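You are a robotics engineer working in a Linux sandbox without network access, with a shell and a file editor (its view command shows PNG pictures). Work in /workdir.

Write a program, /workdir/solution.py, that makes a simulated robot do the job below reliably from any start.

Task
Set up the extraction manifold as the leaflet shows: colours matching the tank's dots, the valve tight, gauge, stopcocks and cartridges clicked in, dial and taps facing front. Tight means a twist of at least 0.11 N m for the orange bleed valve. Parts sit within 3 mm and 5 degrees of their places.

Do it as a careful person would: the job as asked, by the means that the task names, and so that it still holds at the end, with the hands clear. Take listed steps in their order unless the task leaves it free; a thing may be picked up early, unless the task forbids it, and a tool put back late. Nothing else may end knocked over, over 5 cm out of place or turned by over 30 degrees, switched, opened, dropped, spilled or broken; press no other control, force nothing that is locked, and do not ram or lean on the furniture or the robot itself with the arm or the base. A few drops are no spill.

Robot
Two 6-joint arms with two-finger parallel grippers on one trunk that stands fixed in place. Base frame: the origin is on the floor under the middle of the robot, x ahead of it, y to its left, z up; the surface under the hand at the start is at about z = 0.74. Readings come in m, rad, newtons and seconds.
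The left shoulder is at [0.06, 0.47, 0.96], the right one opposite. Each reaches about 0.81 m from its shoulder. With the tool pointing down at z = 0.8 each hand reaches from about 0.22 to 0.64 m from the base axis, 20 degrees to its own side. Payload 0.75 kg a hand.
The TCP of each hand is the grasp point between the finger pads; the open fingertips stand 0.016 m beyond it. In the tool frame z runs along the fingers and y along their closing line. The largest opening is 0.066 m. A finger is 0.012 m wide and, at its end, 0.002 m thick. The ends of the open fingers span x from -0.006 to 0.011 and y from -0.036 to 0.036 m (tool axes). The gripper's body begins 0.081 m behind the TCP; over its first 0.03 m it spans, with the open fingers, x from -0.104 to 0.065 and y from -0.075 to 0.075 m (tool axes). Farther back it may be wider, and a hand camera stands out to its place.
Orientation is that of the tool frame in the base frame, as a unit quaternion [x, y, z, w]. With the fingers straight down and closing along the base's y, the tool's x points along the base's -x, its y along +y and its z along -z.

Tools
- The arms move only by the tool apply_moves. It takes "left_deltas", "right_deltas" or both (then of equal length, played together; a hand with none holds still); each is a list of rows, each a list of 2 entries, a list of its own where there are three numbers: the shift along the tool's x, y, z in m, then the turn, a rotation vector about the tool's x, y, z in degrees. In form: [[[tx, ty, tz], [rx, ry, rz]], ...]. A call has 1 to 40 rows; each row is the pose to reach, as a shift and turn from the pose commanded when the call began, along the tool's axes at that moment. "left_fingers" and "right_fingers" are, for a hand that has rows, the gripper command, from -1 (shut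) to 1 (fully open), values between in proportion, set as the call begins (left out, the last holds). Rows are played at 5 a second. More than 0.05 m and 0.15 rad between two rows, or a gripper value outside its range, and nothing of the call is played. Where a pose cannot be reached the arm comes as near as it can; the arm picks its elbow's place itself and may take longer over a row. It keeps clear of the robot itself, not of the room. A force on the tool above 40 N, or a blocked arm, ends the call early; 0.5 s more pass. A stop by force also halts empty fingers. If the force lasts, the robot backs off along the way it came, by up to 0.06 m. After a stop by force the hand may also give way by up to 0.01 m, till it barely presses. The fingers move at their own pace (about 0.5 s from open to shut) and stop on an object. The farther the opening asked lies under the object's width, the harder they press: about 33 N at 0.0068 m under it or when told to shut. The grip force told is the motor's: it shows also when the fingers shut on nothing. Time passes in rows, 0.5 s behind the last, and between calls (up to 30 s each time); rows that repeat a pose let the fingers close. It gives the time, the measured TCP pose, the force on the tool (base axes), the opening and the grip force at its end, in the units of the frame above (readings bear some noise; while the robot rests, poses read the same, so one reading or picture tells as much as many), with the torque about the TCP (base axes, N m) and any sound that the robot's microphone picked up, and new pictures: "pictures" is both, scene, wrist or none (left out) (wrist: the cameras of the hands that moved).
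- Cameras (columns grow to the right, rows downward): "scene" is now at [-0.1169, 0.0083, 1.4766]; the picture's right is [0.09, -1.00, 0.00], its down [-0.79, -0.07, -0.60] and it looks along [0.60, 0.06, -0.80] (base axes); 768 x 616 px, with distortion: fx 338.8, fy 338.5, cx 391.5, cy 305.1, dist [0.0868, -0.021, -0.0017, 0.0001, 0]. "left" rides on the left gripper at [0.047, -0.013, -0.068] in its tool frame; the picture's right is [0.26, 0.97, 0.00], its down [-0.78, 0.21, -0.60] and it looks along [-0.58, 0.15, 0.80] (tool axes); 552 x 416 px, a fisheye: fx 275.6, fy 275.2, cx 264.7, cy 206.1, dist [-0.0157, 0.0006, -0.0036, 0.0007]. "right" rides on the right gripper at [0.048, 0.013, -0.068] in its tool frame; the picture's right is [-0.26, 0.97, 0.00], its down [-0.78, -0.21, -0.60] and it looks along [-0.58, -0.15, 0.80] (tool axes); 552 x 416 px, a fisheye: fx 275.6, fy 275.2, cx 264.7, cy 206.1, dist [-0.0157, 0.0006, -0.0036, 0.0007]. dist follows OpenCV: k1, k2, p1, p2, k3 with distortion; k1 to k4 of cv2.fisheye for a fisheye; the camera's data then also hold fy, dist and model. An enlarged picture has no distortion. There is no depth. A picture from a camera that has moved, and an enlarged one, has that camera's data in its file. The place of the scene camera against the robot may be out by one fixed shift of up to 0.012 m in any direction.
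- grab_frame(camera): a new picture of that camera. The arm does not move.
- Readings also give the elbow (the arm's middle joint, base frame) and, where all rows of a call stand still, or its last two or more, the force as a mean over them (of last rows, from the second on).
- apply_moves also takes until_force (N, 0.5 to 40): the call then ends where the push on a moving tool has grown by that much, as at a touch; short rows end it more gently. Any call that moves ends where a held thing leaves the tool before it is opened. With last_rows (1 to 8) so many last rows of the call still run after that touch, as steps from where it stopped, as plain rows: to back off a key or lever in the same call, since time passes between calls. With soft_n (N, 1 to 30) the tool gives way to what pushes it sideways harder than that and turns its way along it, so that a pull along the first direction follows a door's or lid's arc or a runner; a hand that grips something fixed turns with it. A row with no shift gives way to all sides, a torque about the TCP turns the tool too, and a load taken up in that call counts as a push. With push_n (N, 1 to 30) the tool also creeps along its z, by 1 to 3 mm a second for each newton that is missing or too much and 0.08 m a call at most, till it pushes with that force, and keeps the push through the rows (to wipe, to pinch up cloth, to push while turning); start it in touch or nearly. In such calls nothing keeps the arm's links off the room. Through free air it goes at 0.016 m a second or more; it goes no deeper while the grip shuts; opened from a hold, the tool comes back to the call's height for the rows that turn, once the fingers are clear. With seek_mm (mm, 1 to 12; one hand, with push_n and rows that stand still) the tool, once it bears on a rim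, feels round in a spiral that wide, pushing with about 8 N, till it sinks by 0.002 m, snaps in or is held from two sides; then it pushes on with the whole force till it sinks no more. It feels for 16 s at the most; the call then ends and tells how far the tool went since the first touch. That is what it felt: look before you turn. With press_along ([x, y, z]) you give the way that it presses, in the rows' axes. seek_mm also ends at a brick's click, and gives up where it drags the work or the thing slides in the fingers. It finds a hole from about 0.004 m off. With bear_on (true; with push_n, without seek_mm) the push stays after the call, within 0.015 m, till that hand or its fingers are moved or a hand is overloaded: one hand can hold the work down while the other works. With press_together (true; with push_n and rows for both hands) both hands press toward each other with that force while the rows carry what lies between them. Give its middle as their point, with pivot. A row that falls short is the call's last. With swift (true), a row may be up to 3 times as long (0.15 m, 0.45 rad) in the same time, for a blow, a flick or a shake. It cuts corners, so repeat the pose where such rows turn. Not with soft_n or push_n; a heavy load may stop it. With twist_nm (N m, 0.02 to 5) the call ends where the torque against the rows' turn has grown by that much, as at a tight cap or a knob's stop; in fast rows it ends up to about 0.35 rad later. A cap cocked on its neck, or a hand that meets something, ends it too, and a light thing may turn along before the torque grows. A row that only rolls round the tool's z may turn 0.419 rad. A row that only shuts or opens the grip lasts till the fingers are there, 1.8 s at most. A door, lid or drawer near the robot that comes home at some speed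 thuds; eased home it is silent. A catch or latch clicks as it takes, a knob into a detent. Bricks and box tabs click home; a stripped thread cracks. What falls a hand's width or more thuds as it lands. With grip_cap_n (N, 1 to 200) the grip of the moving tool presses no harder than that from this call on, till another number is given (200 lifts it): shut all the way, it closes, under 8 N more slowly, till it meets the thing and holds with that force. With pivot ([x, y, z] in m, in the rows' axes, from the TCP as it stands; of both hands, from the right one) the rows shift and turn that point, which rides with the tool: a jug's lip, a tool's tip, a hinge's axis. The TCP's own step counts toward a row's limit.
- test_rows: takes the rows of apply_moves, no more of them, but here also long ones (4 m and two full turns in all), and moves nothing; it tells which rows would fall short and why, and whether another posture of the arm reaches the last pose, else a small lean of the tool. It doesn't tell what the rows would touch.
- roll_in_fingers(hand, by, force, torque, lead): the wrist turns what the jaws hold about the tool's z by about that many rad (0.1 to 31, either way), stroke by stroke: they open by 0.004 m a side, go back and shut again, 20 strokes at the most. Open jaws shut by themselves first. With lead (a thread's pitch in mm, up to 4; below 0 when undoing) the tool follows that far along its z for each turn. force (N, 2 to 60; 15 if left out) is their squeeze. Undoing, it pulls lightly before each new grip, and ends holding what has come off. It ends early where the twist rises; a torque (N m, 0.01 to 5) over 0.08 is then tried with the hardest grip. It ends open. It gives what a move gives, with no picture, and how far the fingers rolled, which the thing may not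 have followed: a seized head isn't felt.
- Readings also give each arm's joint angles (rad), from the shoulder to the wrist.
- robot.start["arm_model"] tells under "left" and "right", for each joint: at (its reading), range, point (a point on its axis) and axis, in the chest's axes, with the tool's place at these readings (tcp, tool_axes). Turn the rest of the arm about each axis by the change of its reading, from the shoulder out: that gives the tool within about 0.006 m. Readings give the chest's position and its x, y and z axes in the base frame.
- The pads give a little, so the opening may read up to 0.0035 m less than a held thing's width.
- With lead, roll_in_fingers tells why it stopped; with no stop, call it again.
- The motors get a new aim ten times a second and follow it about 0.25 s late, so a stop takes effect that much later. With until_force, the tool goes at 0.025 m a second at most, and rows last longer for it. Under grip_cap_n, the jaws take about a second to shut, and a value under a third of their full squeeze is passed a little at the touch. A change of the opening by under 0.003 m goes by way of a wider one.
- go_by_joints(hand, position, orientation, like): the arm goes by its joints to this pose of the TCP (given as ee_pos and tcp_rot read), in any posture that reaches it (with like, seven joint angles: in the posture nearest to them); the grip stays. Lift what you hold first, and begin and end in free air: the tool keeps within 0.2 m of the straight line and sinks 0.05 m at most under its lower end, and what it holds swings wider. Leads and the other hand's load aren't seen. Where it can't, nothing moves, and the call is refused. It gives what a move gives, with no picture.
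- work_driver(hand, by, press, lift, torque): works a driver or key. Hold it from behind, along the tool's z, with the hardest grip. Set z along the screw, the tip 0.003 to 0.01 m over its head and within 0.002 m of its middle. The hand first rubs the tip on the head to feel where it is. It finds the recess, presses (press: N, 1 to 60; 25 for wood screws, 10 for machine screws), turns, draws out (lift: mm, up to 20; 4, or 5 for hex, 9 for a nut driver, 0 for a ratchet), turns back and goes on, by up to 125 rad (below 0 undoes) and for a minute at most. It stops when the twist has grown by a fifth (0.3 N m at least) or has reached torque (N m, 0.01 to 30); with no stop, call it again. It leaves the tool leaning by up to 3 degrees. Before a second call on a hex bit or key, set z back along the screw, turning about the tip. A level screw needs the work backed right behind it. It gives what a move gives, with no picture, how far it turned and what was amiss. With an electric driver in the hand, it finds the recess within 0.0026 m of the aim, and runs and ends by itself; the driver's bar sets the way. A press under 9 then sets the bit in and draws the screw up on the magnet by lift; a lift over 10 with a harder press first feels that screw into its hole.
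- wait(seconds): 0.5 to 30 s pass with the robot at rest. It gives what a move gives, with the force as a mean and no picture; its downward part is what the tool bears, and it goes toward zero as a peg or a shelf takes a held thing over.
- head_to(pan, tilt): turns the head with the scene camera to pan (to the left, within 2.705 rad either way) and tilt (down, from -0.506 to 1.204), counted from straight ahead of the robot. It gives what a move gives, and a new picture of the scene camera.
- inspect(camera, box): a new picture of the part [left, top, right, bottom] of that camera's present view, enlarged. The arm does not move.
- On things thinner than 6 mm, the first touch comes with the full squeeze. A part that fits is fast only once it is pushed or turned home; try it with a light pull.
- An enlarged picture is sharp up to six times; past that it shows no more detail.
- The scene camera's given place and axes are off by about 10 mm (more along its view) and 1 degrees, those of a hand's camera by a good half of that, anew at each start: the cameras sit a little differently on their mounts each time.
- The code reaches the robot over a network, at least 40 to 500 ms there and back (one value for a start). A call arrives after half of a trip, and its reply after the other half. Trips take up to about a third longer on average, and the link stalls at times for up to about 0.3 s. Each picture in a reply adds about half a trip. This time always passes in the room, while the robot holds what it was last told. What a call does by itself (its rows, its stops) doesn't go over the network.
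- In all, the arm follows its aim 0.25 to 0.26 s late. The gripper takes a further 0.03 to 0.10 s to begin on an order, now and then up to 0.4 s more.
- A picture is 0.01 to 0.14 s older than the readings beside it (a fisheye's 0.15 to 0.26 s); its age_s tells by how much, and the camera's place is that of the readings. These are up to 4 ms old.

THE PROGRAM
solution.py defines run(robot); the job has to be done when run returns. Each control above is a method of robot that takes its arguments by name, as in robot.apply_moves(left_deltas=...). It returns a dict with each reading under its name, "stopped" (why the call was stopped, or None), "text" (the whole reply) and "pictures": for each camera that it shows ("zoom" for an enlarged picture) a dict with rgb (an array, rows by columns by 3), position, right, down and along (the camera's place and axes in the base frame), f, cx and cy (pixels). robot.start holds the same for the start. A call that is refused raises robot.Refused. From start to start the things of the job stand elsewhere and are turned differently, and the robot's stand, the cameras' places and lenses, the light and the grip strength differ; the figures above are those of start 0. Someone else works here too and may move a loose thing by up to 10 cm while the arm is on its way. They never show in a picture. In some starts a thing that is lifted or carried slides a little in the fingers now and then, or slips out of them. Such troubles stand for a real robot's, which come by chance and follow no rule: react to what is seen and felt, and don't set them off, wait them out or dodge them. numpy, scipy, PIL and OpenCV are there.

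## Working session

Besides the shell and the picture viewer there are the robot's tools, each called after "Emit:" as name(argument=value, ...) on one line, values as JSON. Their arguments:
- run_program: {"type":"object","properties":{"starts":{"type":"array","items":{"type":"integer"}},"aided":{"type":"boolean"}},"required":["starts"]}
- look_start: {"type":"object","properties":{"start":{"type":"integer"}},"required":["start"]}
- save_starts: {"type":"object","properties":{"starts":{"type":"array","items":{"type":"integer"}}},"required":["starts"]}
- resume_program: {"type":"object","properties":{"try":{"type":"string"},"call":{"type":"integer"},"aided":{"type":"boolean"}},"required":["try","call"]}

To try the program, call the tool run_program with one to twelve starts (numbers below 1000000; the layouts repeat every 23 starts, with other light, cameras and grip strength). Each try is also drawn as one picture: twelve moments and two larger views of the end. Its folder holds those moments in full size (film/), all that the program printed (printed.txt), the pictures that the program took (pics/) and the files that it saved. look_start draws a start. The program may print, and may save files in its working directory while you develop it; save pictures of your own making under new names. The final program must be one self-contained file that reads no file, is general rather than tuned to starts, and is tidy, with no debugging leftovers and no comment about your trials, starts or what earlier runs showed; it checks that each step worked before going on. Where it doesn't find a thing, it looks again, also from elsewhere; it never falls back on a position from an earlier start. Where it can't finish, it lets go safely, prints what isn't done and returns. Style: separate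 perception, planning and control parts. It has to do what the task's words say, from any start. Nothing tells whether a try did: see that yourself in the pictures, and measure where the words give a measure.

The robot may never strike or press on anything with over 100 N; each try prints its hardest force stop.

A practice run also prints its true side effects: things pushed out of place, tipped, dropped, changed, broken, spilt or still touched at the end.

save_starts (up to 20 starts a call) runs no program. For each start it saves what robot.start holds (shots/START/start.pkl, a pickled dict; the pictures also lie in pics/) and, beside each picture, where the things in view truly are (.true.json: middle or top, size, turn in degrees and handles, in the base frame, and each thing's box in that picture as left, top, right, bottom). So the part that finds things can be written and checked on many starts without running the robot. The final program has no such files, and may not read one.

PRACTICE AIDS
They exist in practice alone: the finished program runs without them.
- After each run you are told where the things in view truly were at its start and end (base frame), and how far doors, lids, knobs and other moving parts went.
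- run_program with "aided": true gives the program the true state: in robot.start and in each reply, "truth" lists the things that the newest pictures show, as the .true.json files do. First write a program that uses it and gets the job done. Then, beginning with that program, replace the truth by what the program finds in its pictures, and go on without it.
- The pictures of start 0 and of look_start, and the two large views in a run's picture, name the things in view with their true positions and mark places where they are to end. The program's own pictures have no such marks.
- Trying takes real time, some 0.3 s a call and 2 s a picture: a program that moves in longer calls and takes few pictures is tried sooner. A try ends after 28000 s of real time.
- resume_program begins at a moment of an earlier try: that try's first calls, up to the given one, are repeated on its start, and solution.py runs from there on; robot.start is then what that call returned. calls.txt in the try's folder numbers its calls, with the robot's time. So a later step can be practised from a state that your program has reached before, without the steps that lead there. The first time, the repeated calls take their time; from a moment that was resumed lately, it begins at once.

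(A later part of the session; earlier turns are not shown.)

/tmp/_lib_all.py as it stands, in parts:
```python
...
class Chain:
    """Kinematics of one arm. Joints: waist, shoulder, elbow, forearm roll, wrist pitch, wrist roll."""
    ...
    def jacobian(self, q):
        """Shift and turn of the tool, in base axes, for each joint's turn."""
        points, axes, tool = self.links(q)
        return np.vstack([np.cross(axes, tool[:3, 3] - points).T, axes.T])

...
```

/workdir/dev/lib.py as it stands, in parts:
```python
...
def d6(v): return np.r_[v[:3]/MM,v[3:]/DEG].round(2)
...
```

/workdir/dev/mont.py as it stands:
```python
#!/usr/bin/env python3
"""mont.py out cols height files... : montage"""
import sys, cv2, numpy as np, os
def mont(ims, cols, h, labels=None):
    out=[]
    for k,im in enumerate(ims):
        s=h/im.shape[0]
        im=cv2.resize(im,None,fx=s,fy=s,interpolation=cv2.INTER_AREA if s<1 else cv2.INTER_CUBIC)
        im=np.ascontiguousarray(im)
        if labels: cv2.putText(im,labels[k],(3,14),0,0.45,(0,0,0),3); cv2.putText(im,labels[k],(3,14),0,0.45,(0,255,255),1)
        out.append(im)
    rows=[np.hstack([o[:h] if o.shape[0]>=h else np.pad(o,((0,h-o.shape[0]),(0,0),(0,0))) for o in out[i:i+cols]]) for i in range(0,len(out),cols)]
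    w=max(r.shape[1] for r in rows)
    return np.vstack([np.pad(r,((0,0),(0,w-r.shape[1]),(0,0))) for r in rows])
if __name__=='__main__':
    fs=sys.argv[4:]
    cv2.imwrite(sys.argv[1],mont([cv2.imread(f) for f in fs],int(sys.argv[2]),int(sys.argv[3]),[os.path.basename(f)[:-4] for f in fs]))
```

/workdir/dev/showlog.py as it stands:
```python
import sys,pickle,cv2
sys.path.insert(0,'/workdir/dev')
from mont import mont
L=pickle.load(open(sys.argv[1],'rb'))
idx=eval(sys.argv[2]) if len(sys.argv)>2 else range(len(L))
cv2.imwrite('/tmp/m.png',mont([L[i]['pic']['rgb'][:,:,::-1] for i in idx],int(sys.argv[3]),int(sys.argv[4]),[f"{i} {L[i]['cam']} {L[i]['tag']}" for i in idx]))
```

View /tmp/m.png

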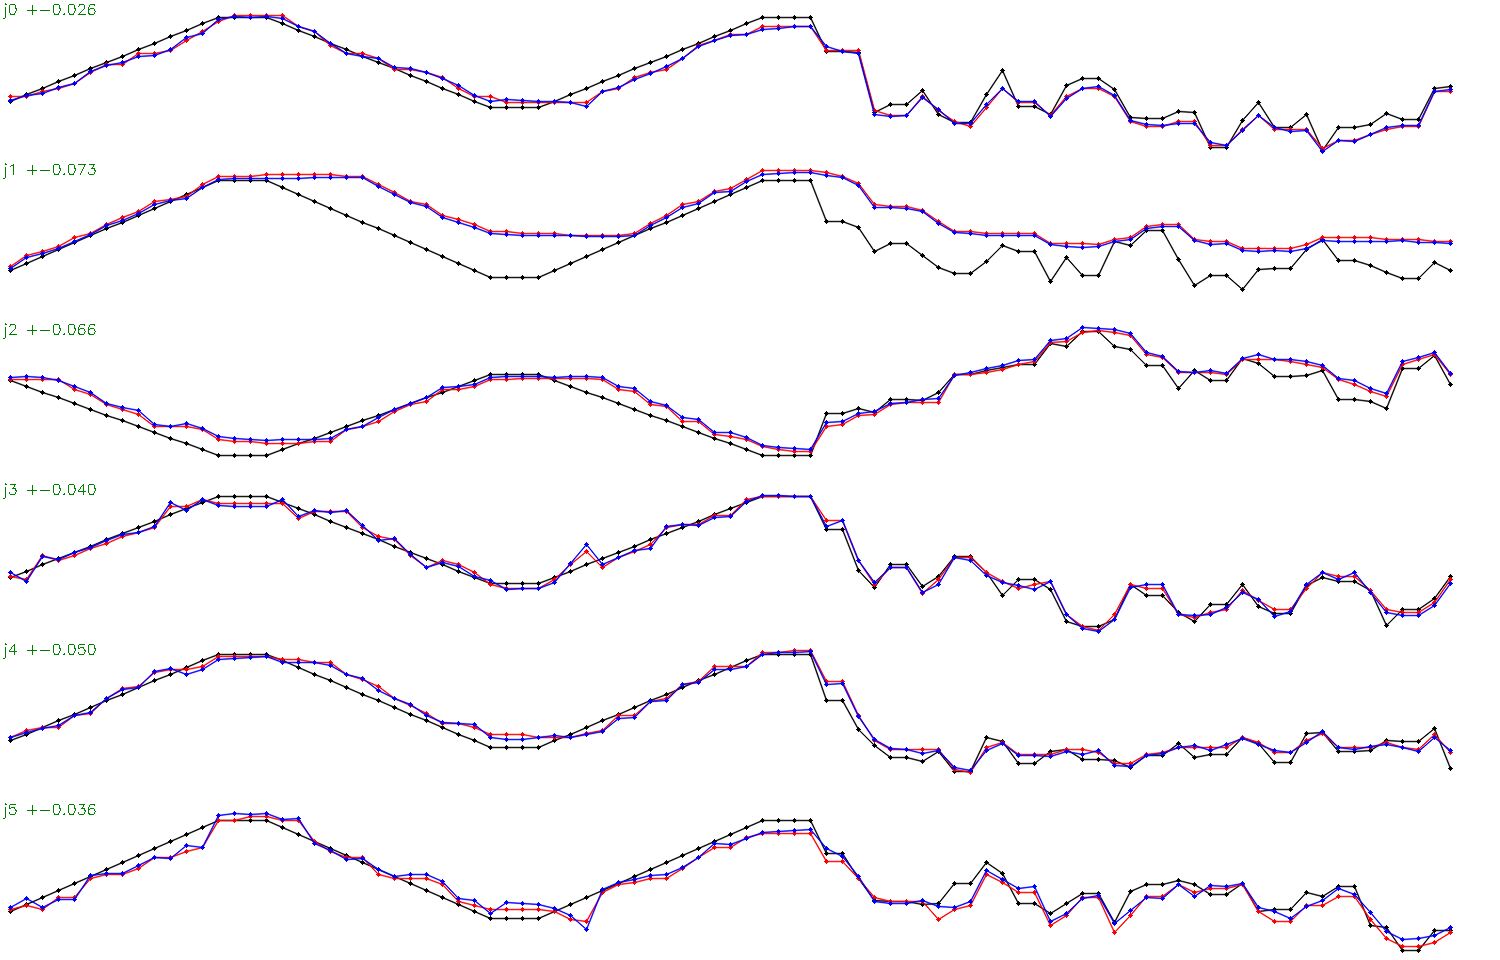

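```bash
cd /workdir; cat > /tmp/t.py <<EOF
exec(open('/workdir/dev/lib.py').read())
from scipy.optimize import least_squares
D=pickle.load(open('runs/006_start0/fric.pkl','rb')); st=pickle.load(open('/workdir/shots/0/start.pkl','rb')); ch=Chain(st['arm_model']['right'],np.array([0,0,0.96]))
qc=np.array([d[0] for d in D]); qj=np.array([np.array(d[1]['right_joint angles'])[ch.USED] for d in D])
def pred(x): return np.clip(qj[:-1],qc[1:]+x[:6]-x[6:],qc[1:]+x[:6]+x[6:])
r=least_squares(lambda x:(pred(x)-qj[1:]).ravel(),np.r_[0,.02,0,0,0,0,np.ones(6)*0.004]); print(r.x)
e=qj[1:]-pred(r.x); mv=np.abs(np.diff(qc,axis=0)).sum(1)>0
print('sd',e[mv].std(0),e[~mv].std(0)); print(np.corrcoef(e[mv].T).round(1))
c=np.array([d6(ch.jacobian(q)@k) for q,k in zip(qj[1:],e)]); print(c[mv][:40].std(0),c[mv][42:].std(0),c[~mv].std(0))
print([round(b[1]['t']-a[1]['t'],1) for a,b in zip(D[:20],D[1:21])])
EOF
python3 /tmp/t.py; python3 dev/showlog.py runs/006_start0/log.pkl "[0,4,8,12,1,5,9,13,2,10,14,18]" 4 400
```

```text
[-0.0013  0.0257  0.0045  0.0006  0.0032 -0.0023  0.0025  0.0205  0.0078  0.0018  0.0048  0.0039]
sd [0.0015 0.0024 0.0033 0.0033 0.0031 0.0035] [0.0008 0.0007 0.0023 0.0015 0.0018 0.002 ]
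[[ 1.   0.1  0.1 -0.4  0.1  0.6]
 [ 0.1  1.  -0.6 -0.1  0.4  0.1]
 [ 0.1 -0.6  1.  -0.2 -0.7  0.1]
 [-0.4 -0.1 -0.2  1.   0.1 -0.6]
 [ 0.1  0.4 -0.7  0.1  1.   0.1]
 [ 0.6  0.1  0.1 -0.6  0.1  1. ]]
[0.645  0.646  0.8753 0.1521 0.137  0.1123] [0.7143 0.5934 1.3396 0.1779 0.1646 0.1601] [0.3665 0.4203 0.6379 0.0616 0.0891 0.0773]
[0.8, 0.9, 0.9, 0.8, 1.0, 0.8, 0.8, 1.0, 0.8, 0.9, 0.8, 0.8, 0.9, 1.6, 1.7, 1.6, 0.9, 1.1, 0.8, 0.8]
```

View /tmp/m.png

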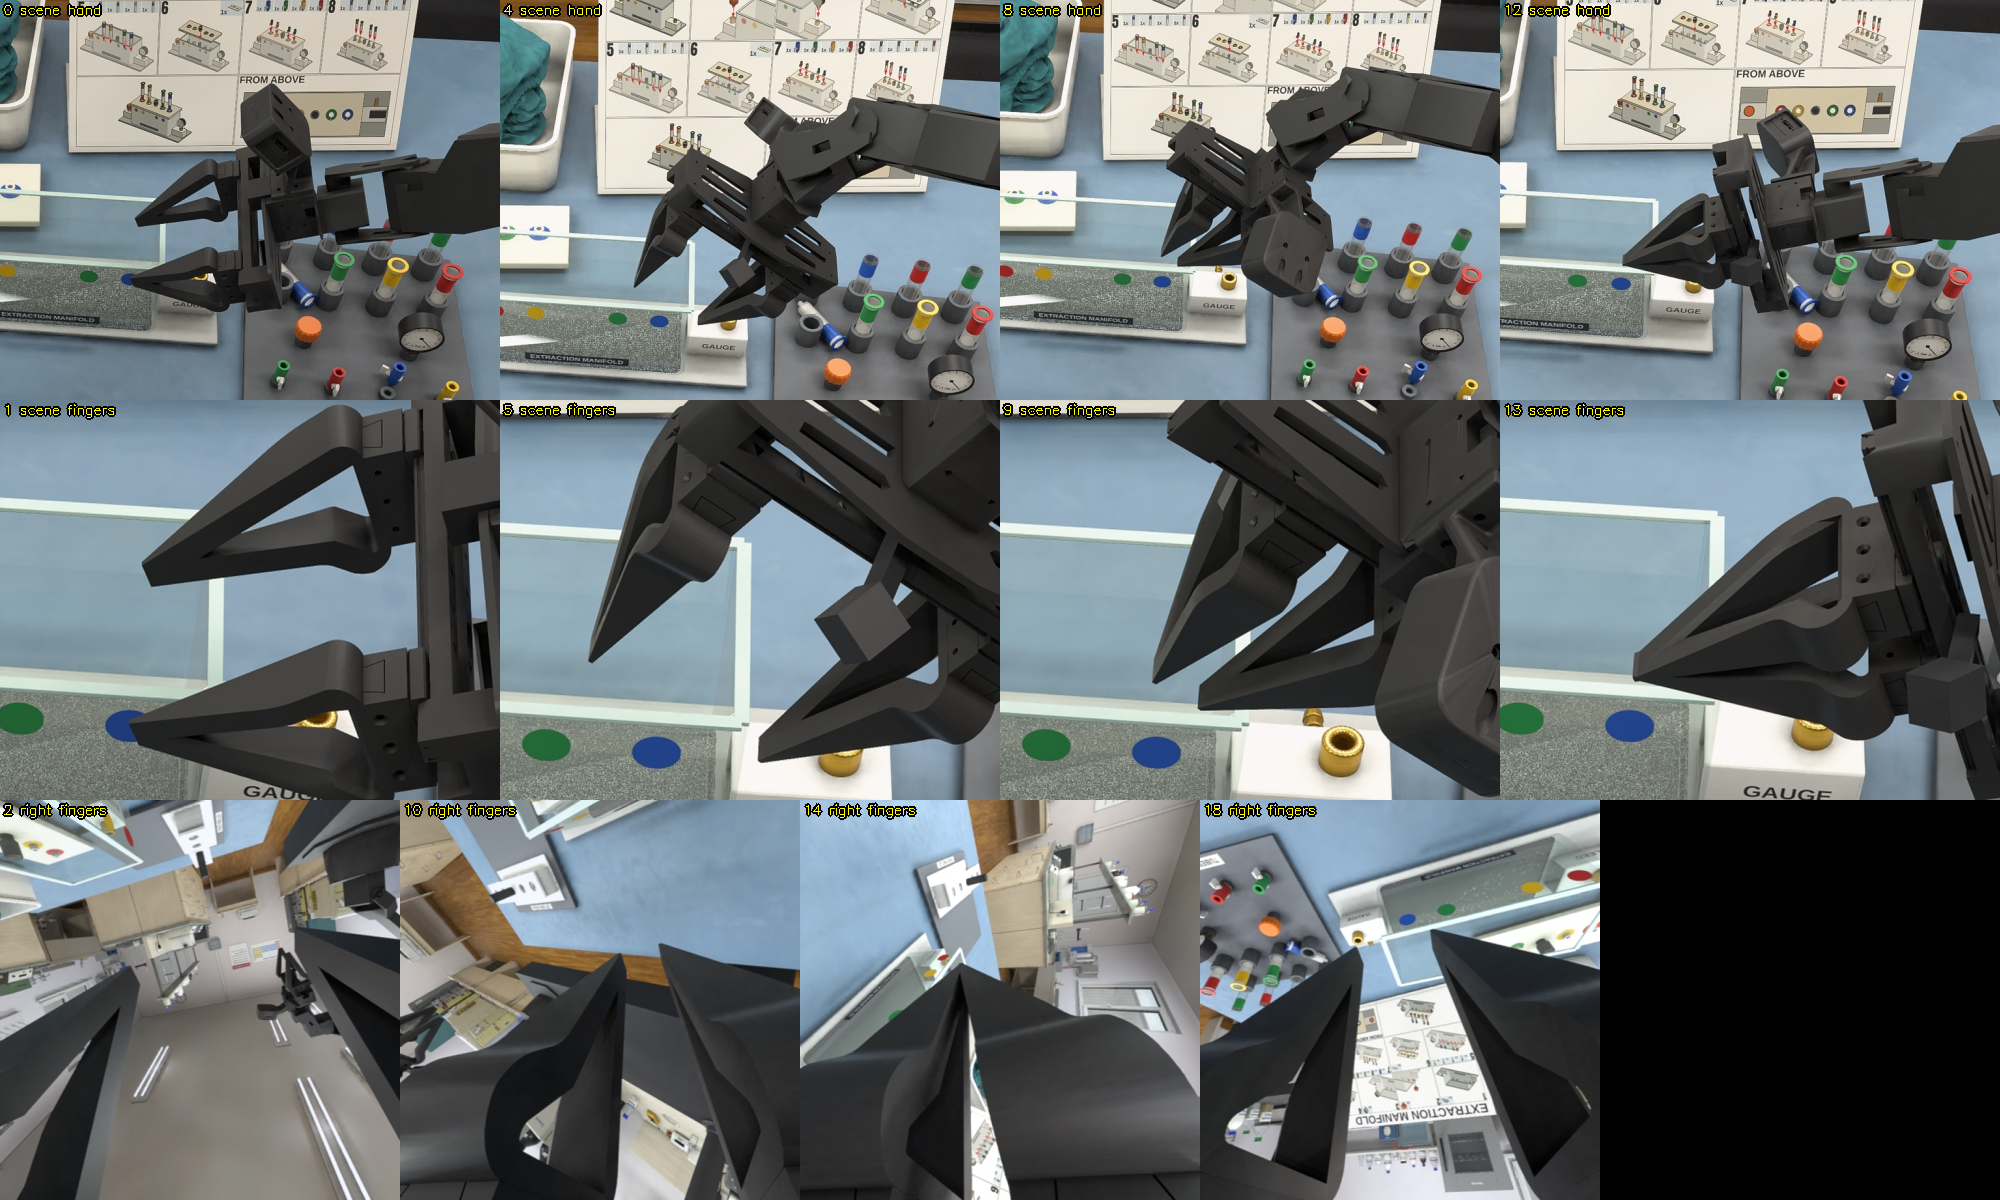

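```bash
cd /workdir; ls dev dev/src runs shots; wc -l dev/*.py dev/src/*.py
```

```text
dev:
P.json
__pycache__
ba.py
cal1.py
cal2.py
cal3.pkl
cal3.py
cal4.py
explore.py
lib.py
models.py
mont.py
showlog.py
src

dev/src:
__pycache__
a_geom.py
b_solid.py
d_fit.py

runs:
002_start0
003_start0
004_start0
005_start0
006_start0

shots:
0
1
10
11
2
3
4
5
6
7
8
9
   49 dev/ba.py
   17 dev/cal1.py
   14 dev/cal2.py
   28 dev/cal3.py
   38 dev/cal4.py
   59 dev/explore.py
   26 dev/lib.py
   73 dev/models.py
   17 dev/mont.py
    6 dev/showlog.py
  170 dev/src/a_geom.py
  100 dev/src/b_solid.py
  291 dev/src/d_fit.py
  888 total
```

```bash
cd /workdir; cat dev/src/a_geom.py dev/src/b_solid.py
```

```text
"""Sets up the extraction manifold as its leaflet shows.

The parts of this file: geometry, shapes, perception, planning, control, and the job itself.
Lengths are in metres and angles in radians; a pose is a 4 x 4 matrix.
"""
import itertools
import math

import cv2
import numpy as np
from scipy.spatial.transform import Rotation

cv2.setNumThreads(1)

# ======================================================================================
# Geometry
# ======================================================================================

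MM = 1e-3
DEG = math.pi / 180
EX, EY, EZ = np.eye(3)


def unit(v):
    v = np.asarray(v, float)
    return v / np.maximum(np.linalg.norm(v, axis=-1, keepdims=True), 1e-12)


def norm(v):
    return float(np.linalg.norm(v))


def wrap(angle):
    return (angle + math.pi) % (2 * math.pi) - math.pi


def angle_between(a, b):
    return math.acos(min(1.0, max(-1.0, float(unit(a) @ unit(b)))))


def skew(v):
    return np.array([[0, -v[2], v[1]], [v[2], 0, -v[0]], [-v[1], v[0], 0]], float)


def rot(vector):
    """Rotation matrix of a rotation vector."""
    return cv2.Rodrigues(np.asarray(vector, float))[0]


def rotvec(matrix):
    return Rotation.from_matrix(matrix).as_rotvec()


def rot_x(a):
    c, s = math.cos(a), math.sin(a)
    return np.array([[1, 0, 0], [0, c, -s], [0, s, c]])


def rot_y(a):
    c, s = math.cos(a), math.sin(a)
    return np.array([[c, 0, s], [0, 1, 0], [-s, 0, c]])


def rot_z(a):
    c, s = math.cos(a), math.sin(a)
    return np.array([[c, -s, 0], [s, c, 0], [0, 0, 1]])


def pose(position=(0, 0, 0), rotation=None):
    out = np.eye(4)
    out[:3, 3] = position
    if rotation is not None:
        out[:3, :3] = rotation
    return out


def inv(T):
    return pose(-T[:3, :3].T @ T[:3, 3], T[:3, :3].T)


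def apply(T, points):
    return np.asarray(points, float) @ T[:3, :3].T + T[:3, 3]


def shifted(T, shift):
    return pose(T[:3, 3] + shift, T[:3, :3])


def nudged(T, step):
    """T after a shift and a turn (six numbers) in its own axes."""
    return T @ pose(step[:3], rot(step[3:]))


def step_between(A, B):
    """The six numbers with which nudged takes A to B."""
    D = inv(A) @ B
    return np.r_[D[:3, 3], rotvec(D[:3, :3])]


def frame_along(z, x_hint=EX):
    """A rotation with the given z axis and its x axis as near to the hint as can be."""
    z = unit(z)
    x = x_hint - (x_hint @ z) * z
    if norm(x) < 1e-6:
        x = np.cross(z, EY if abs(z[1]) < 0.9 else EZ)
    x = unit(x)
    return np.column_stack([x, np.cross(z, x), z])


class Chain:
    """Kinematics of one arm. Joints: waist, shoulder, elbow, forearm roll, wrist pitch, wrist roll."""

    UPPER = np.array([0.06, 0.0, 0.3])
    FORE = 0.3
    HAND = 0.2
    TOOL_AXES = np.array([[0.0, 0, 1], [0, 1, 0], [-1, 0, 0]])
    USED = [0, 1, 3, 4, 5, 6]

    def __init__(self, model, chest):
        self.shoulder = np.array(model['point'][1]) + chest
        self.sign = 1.0 if model['axis'][0][2] > 0 else -1.0
        self.limits = np.array(model['range'])[self.USED]

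    def links(self, q):
        """The joints' places and axes, and the tool's pose."""
        s = self.sign
        R1 = rot_z(s * q[0])
        R2 = R1 @ rot_y(q[1])
        R3 = R2 @ rot_y(q[2] - math.pi / 2)
        R4 = R3 @ rot_x(s * q[3])
        R5 = R4 @ rot_y(q[4])
        R6 = R5 @ rot_x(s * q[5])
        elbow = self.shoulder + R2 @ self.UPPER
        wrist = elbow + R3[:, 0] * self.FORE
        points = np.array([self.shoulder, self.shoulder, elbow, wrist, wrist, wrist])
        axes = np.array([s * EZ, R1[:, 1], R1[:, 1], s * R3[:, 0], R4[:, 1], s * R5[:, 0]])
        return points, axes, pose(wrist + R6[:, 0] * self.HAND, R6 @ self.TOOL_AXES)

    def forward(self, q):
        return self.links(q)[2]

    def jacobian(self, q):
        """Shift and turn of the tool, in base axes, for each joint's turn."""
        points, axes, tool = self.links(q)
        return np.vstack([np.cross(axes, tool[:3, 3] - points).T, axes.T])

    def inverse(self, T, near=None, margin=0.0):
        """Joint angles for a tool pose with the elbow up, or None where it is out of reach."""
        w = T[:3, 3] - self.HAND * T[:3, 2] - self.shoulder
        upper = math.hypot(self.UPPER[0], self.UPPER[2])
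        lean = math.atan2(self.UPPER[0], self.UPPER[2])
        reach = math.sqrt(w @ w)
        c = (reach ** 2 - upper ** 2 - self.FORE ** 2) / (2 * upper * self.FORE)
        if abs(c) >= 1:
            return None
        bend = math.acos(c)
        rise = math.atan2(w[2], math.hypot(w[0], w[1])) + math.atan2(self.FORE * math.sin(bend), upper + self.FORE * c)
        heading = math.atan2(w[1], w[0])
        q2, q3 = math.pi / 2 - lean - rise, bend + lean
        M = (rot_z(heading) @ rot_y(q2 + q3 - math.pi / 2)).T @ T[:3, :3] @ self.TOOL_AXES.T
        q5 = math.acos(min(1.0, max(-1.0, M[0, 0])))
        q4, q6 = math.atan2(M[1, 0], -M[2, 0]), math.atan2(M[0, 1], M[0, 2])
        s = self.sign
        both = [np.array([s * heading, q2, q3, s * q4, q5, s * q6]),
                np.array([s * heading, q2, q3, s * wrap(q4 + math.pi), -q5, s * wrap(q6 + math.pi)])]
        q = both[0] if near is None else min(both, key=lambda b: abs(b[3] - near[3]) + abs(b[4] - near[4]))
        if (q < self.limits[:, 0] + margin).any() or (q > self.limits[:, 1] - margin).any():
            return None
        return q

# ======================================================================================
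# Shapes
# ======================================================================================

(UNKNOWN, RED, YELLOW, GREEN, BLUE, ORANGE, BRASS, WHITE, BLACK, GREY, MINT, TABLE, HOLE, CLEAR,
 ROBOT) = range(15)
COLOURS = {RED: 'red', YELLOW: 'yellow', GREEN: 'green', BLUE: 'blue'}


class Shape:
    """Six-sided blocks and round rods in a thing's own frame."""

    FACES = [(0, 1, 3, 2), (4, 6, 7, 5), (0, 4, 5, 1), (2, 3, 7, 6), (0, 2, 6, 4), (1, 5, 7, 3)]
    EDGES = [(i, i | b) for i in range(8) for b in (1, 2, 4) if not i & b]

    def __init__(self):
        self.blocks, self.rods = [], []

    def block(self, corners, paint, traced=True):
        """Corners in mm, in the order of a box's: z changes fastest, then y, then x."""
        self.blocks.append((np.array(corners, float) * MM, paint, traced))

    def box(self, x, y, z, paint, traced=True):
        self.block(list(itertools.product(sorted(x), sorted(y), sorted(z))), paint, traced)

    def rod(self, a, b, radius, paint, bore=0.0, traced=True):
        self.rods.append((np.array(a, float) * MM, np.array(b, float) * MM, radius * MM, bore * MM, paint, traced))

    def post(self, x, y, z, radius, paint, bore=0.0, traced=True):
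        self.rod((x, y, z[0]), (x, y, z[1]), radius, paint, bore, traced)

    def done(self):
        corners = np.array([b[0] for b in self.blocks]).reshape(-1, 8, 3)
        quads = corners[:, self.FACES]
        normals = unit(np.cross(quads[:, :, 2] - quads[:, :, 0], quads[:, :, 3] - quads[:, :, 1]))
        outward = np.sign(np.einsum('kfi,kfi->kf', normals, quads.mean(2) - corners.mean(1)[:, None]))
        self.normals = normals * outward[..., None]
        self.offsets = np.einsum('kfi,kfi->kf', self.normals, quads.mean(2))
        self.lines = corners[[b[2] for b in self.blocks]][:, self.EDGES].reshape(-1, 2, 3)
        self.base, self.top = (np.array([r[i] for r in self.rods]).reshape(-1, 3) for i in (0, 1))
        self.radius, self.bore = (np.array([r[i] for r in self.rods]) for i in (2, 3))
        self.traced = np.array([r[5] for r in self.rods], bool)
        self.length = np.linalg.norm(self.top - self.base, axis=1)
        self.axis = unit(self.top - self.base)
        self.paints = np.array([b[1] for b in self.blocks] + [r[4] for r in self.rods])
        points = np.vstack([corners.reshape(-1, 3), self.base, self.top])
        self.middle = (points.min(0) + points.max(0)) / 2
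        self.reach = np.linalg.norm(points - self.middle, axis=1).max() + self.radius.max(initial=0)
        return self

    def cast(self, eye, rays):
        """Distance to the first solid along each unit ray, and its paint."""
        with np.errstate(divide='ignore', invalid='ignore'):
            slope = (rays @ self.normals.reshape(-1, 3).T).reshape(len(rays), -1, 6)
            t = (self.offsets - self.normals @ eye) / slope
            enter = np.where(slope < 0, t, -np.inf).max(2)
            flat = np.where((enter < np.where(slope > 0, t, np.inf).min(2)) & (enter > 0), enter, np.inf)
            o = eye - self.base
            height, climb = (o * self.axis).sum(1), rays @ self.axis.T
            a, b = 1 - climb ** 2, rays @ o.T - climb * height
            c = (o * o).sum(1) - height ** 2
            root = np.sqrt(b * b - a * (c - self.radius ** 2))
            ends = np.sort([-height / climb, (self.length - height) / climb], axis=0)
            enter = np.maximum((-b - root) / a, ends[0])
            round_ = np.where((enter < np.minimum((root - b) / a, ends[1])) & (enter > 0), enter, np.inf)
            bored = a * enter ** 2 + 2 * b * enter + c < self.bore ** 2
        both = np.hstack([flat, round_])
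        first, rows = both.argmin(1), np.arange(len(rays))
        hole = np.hstack([np.zeros(flat.shape, bool), bored])[rows, first]
        return both[rows, first], np.where(hole, HOLE, self.paints[first])

    def outline(self, eye, spacing):
        """Points on all edges as seen from the eye, about an angle of spacing apart, and the edges' directions."""
        base, top, axis, radius, bore = (v[self.traced] for v in (self.base, self.top, self.axis, self.radius, self.bore))
        to_eye = eye - base
        to_eye -= axis * (to_eye * axis).sum(1, keepdims=True)
        u = unit(to_eye + 1e-9)
        v = np.cross(axis, u)
        k = np.minimum(radius / np.maximum(np.linalg.norm(to_eye, axis=1), 1e-9), 1)[:, None]
        sides = [radius[:, None] * (k * u + s * np.sqrt(1 - k * k) * v) for s in (-1, 1)]
        lines = np.vstack([self.lines] + [np.stack([base + s, top + s], 1) for s in sides])
        span = np.linalg.norm(unit(lines[:, 0] - eye) - unit(lines[:, 1] - eye), axis=1)
        which, share = self._spread(np.minimum(np.round(span / spacing), 60))
        run = lines[which, 1] - lines[which, 0]
        points, tangents = lines[which, 0] + run * share, unit(run)
        centres, radii = np.vstack([base, top, base, top]), np.r_[radius, radius, bore, bore]
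        count = np.clip(np.round(2 * math.pi * radii / np.linalg.norm(centres - eye, axis=1) / spacing), 10, 60)
        which, share = self._spread(count * (radii > 0))
        u, v = np.tile(u, (4, 1))[which], np.tile(v, (4, 1))[which]
        c, s = np.cos(2 * math.pi * share), np.sin(2 * math.pi * share)
        return (np.vstack([points, centres[which] + radii[which, None] * (c * u + s * v)]),
                np.vstack([tangents, c * v - s * u]))

    @staticmethod
    def _spread(counts):
        counts = counts.astype(int)
        which = np.repeat(np.arange(len(counts)), counts)
        index = np.arange(len(which)) - np.repeat(np.cumsum(counts) - counts, counts)
        return which, ((index + 0.5) / counts[which])[:, None]
```

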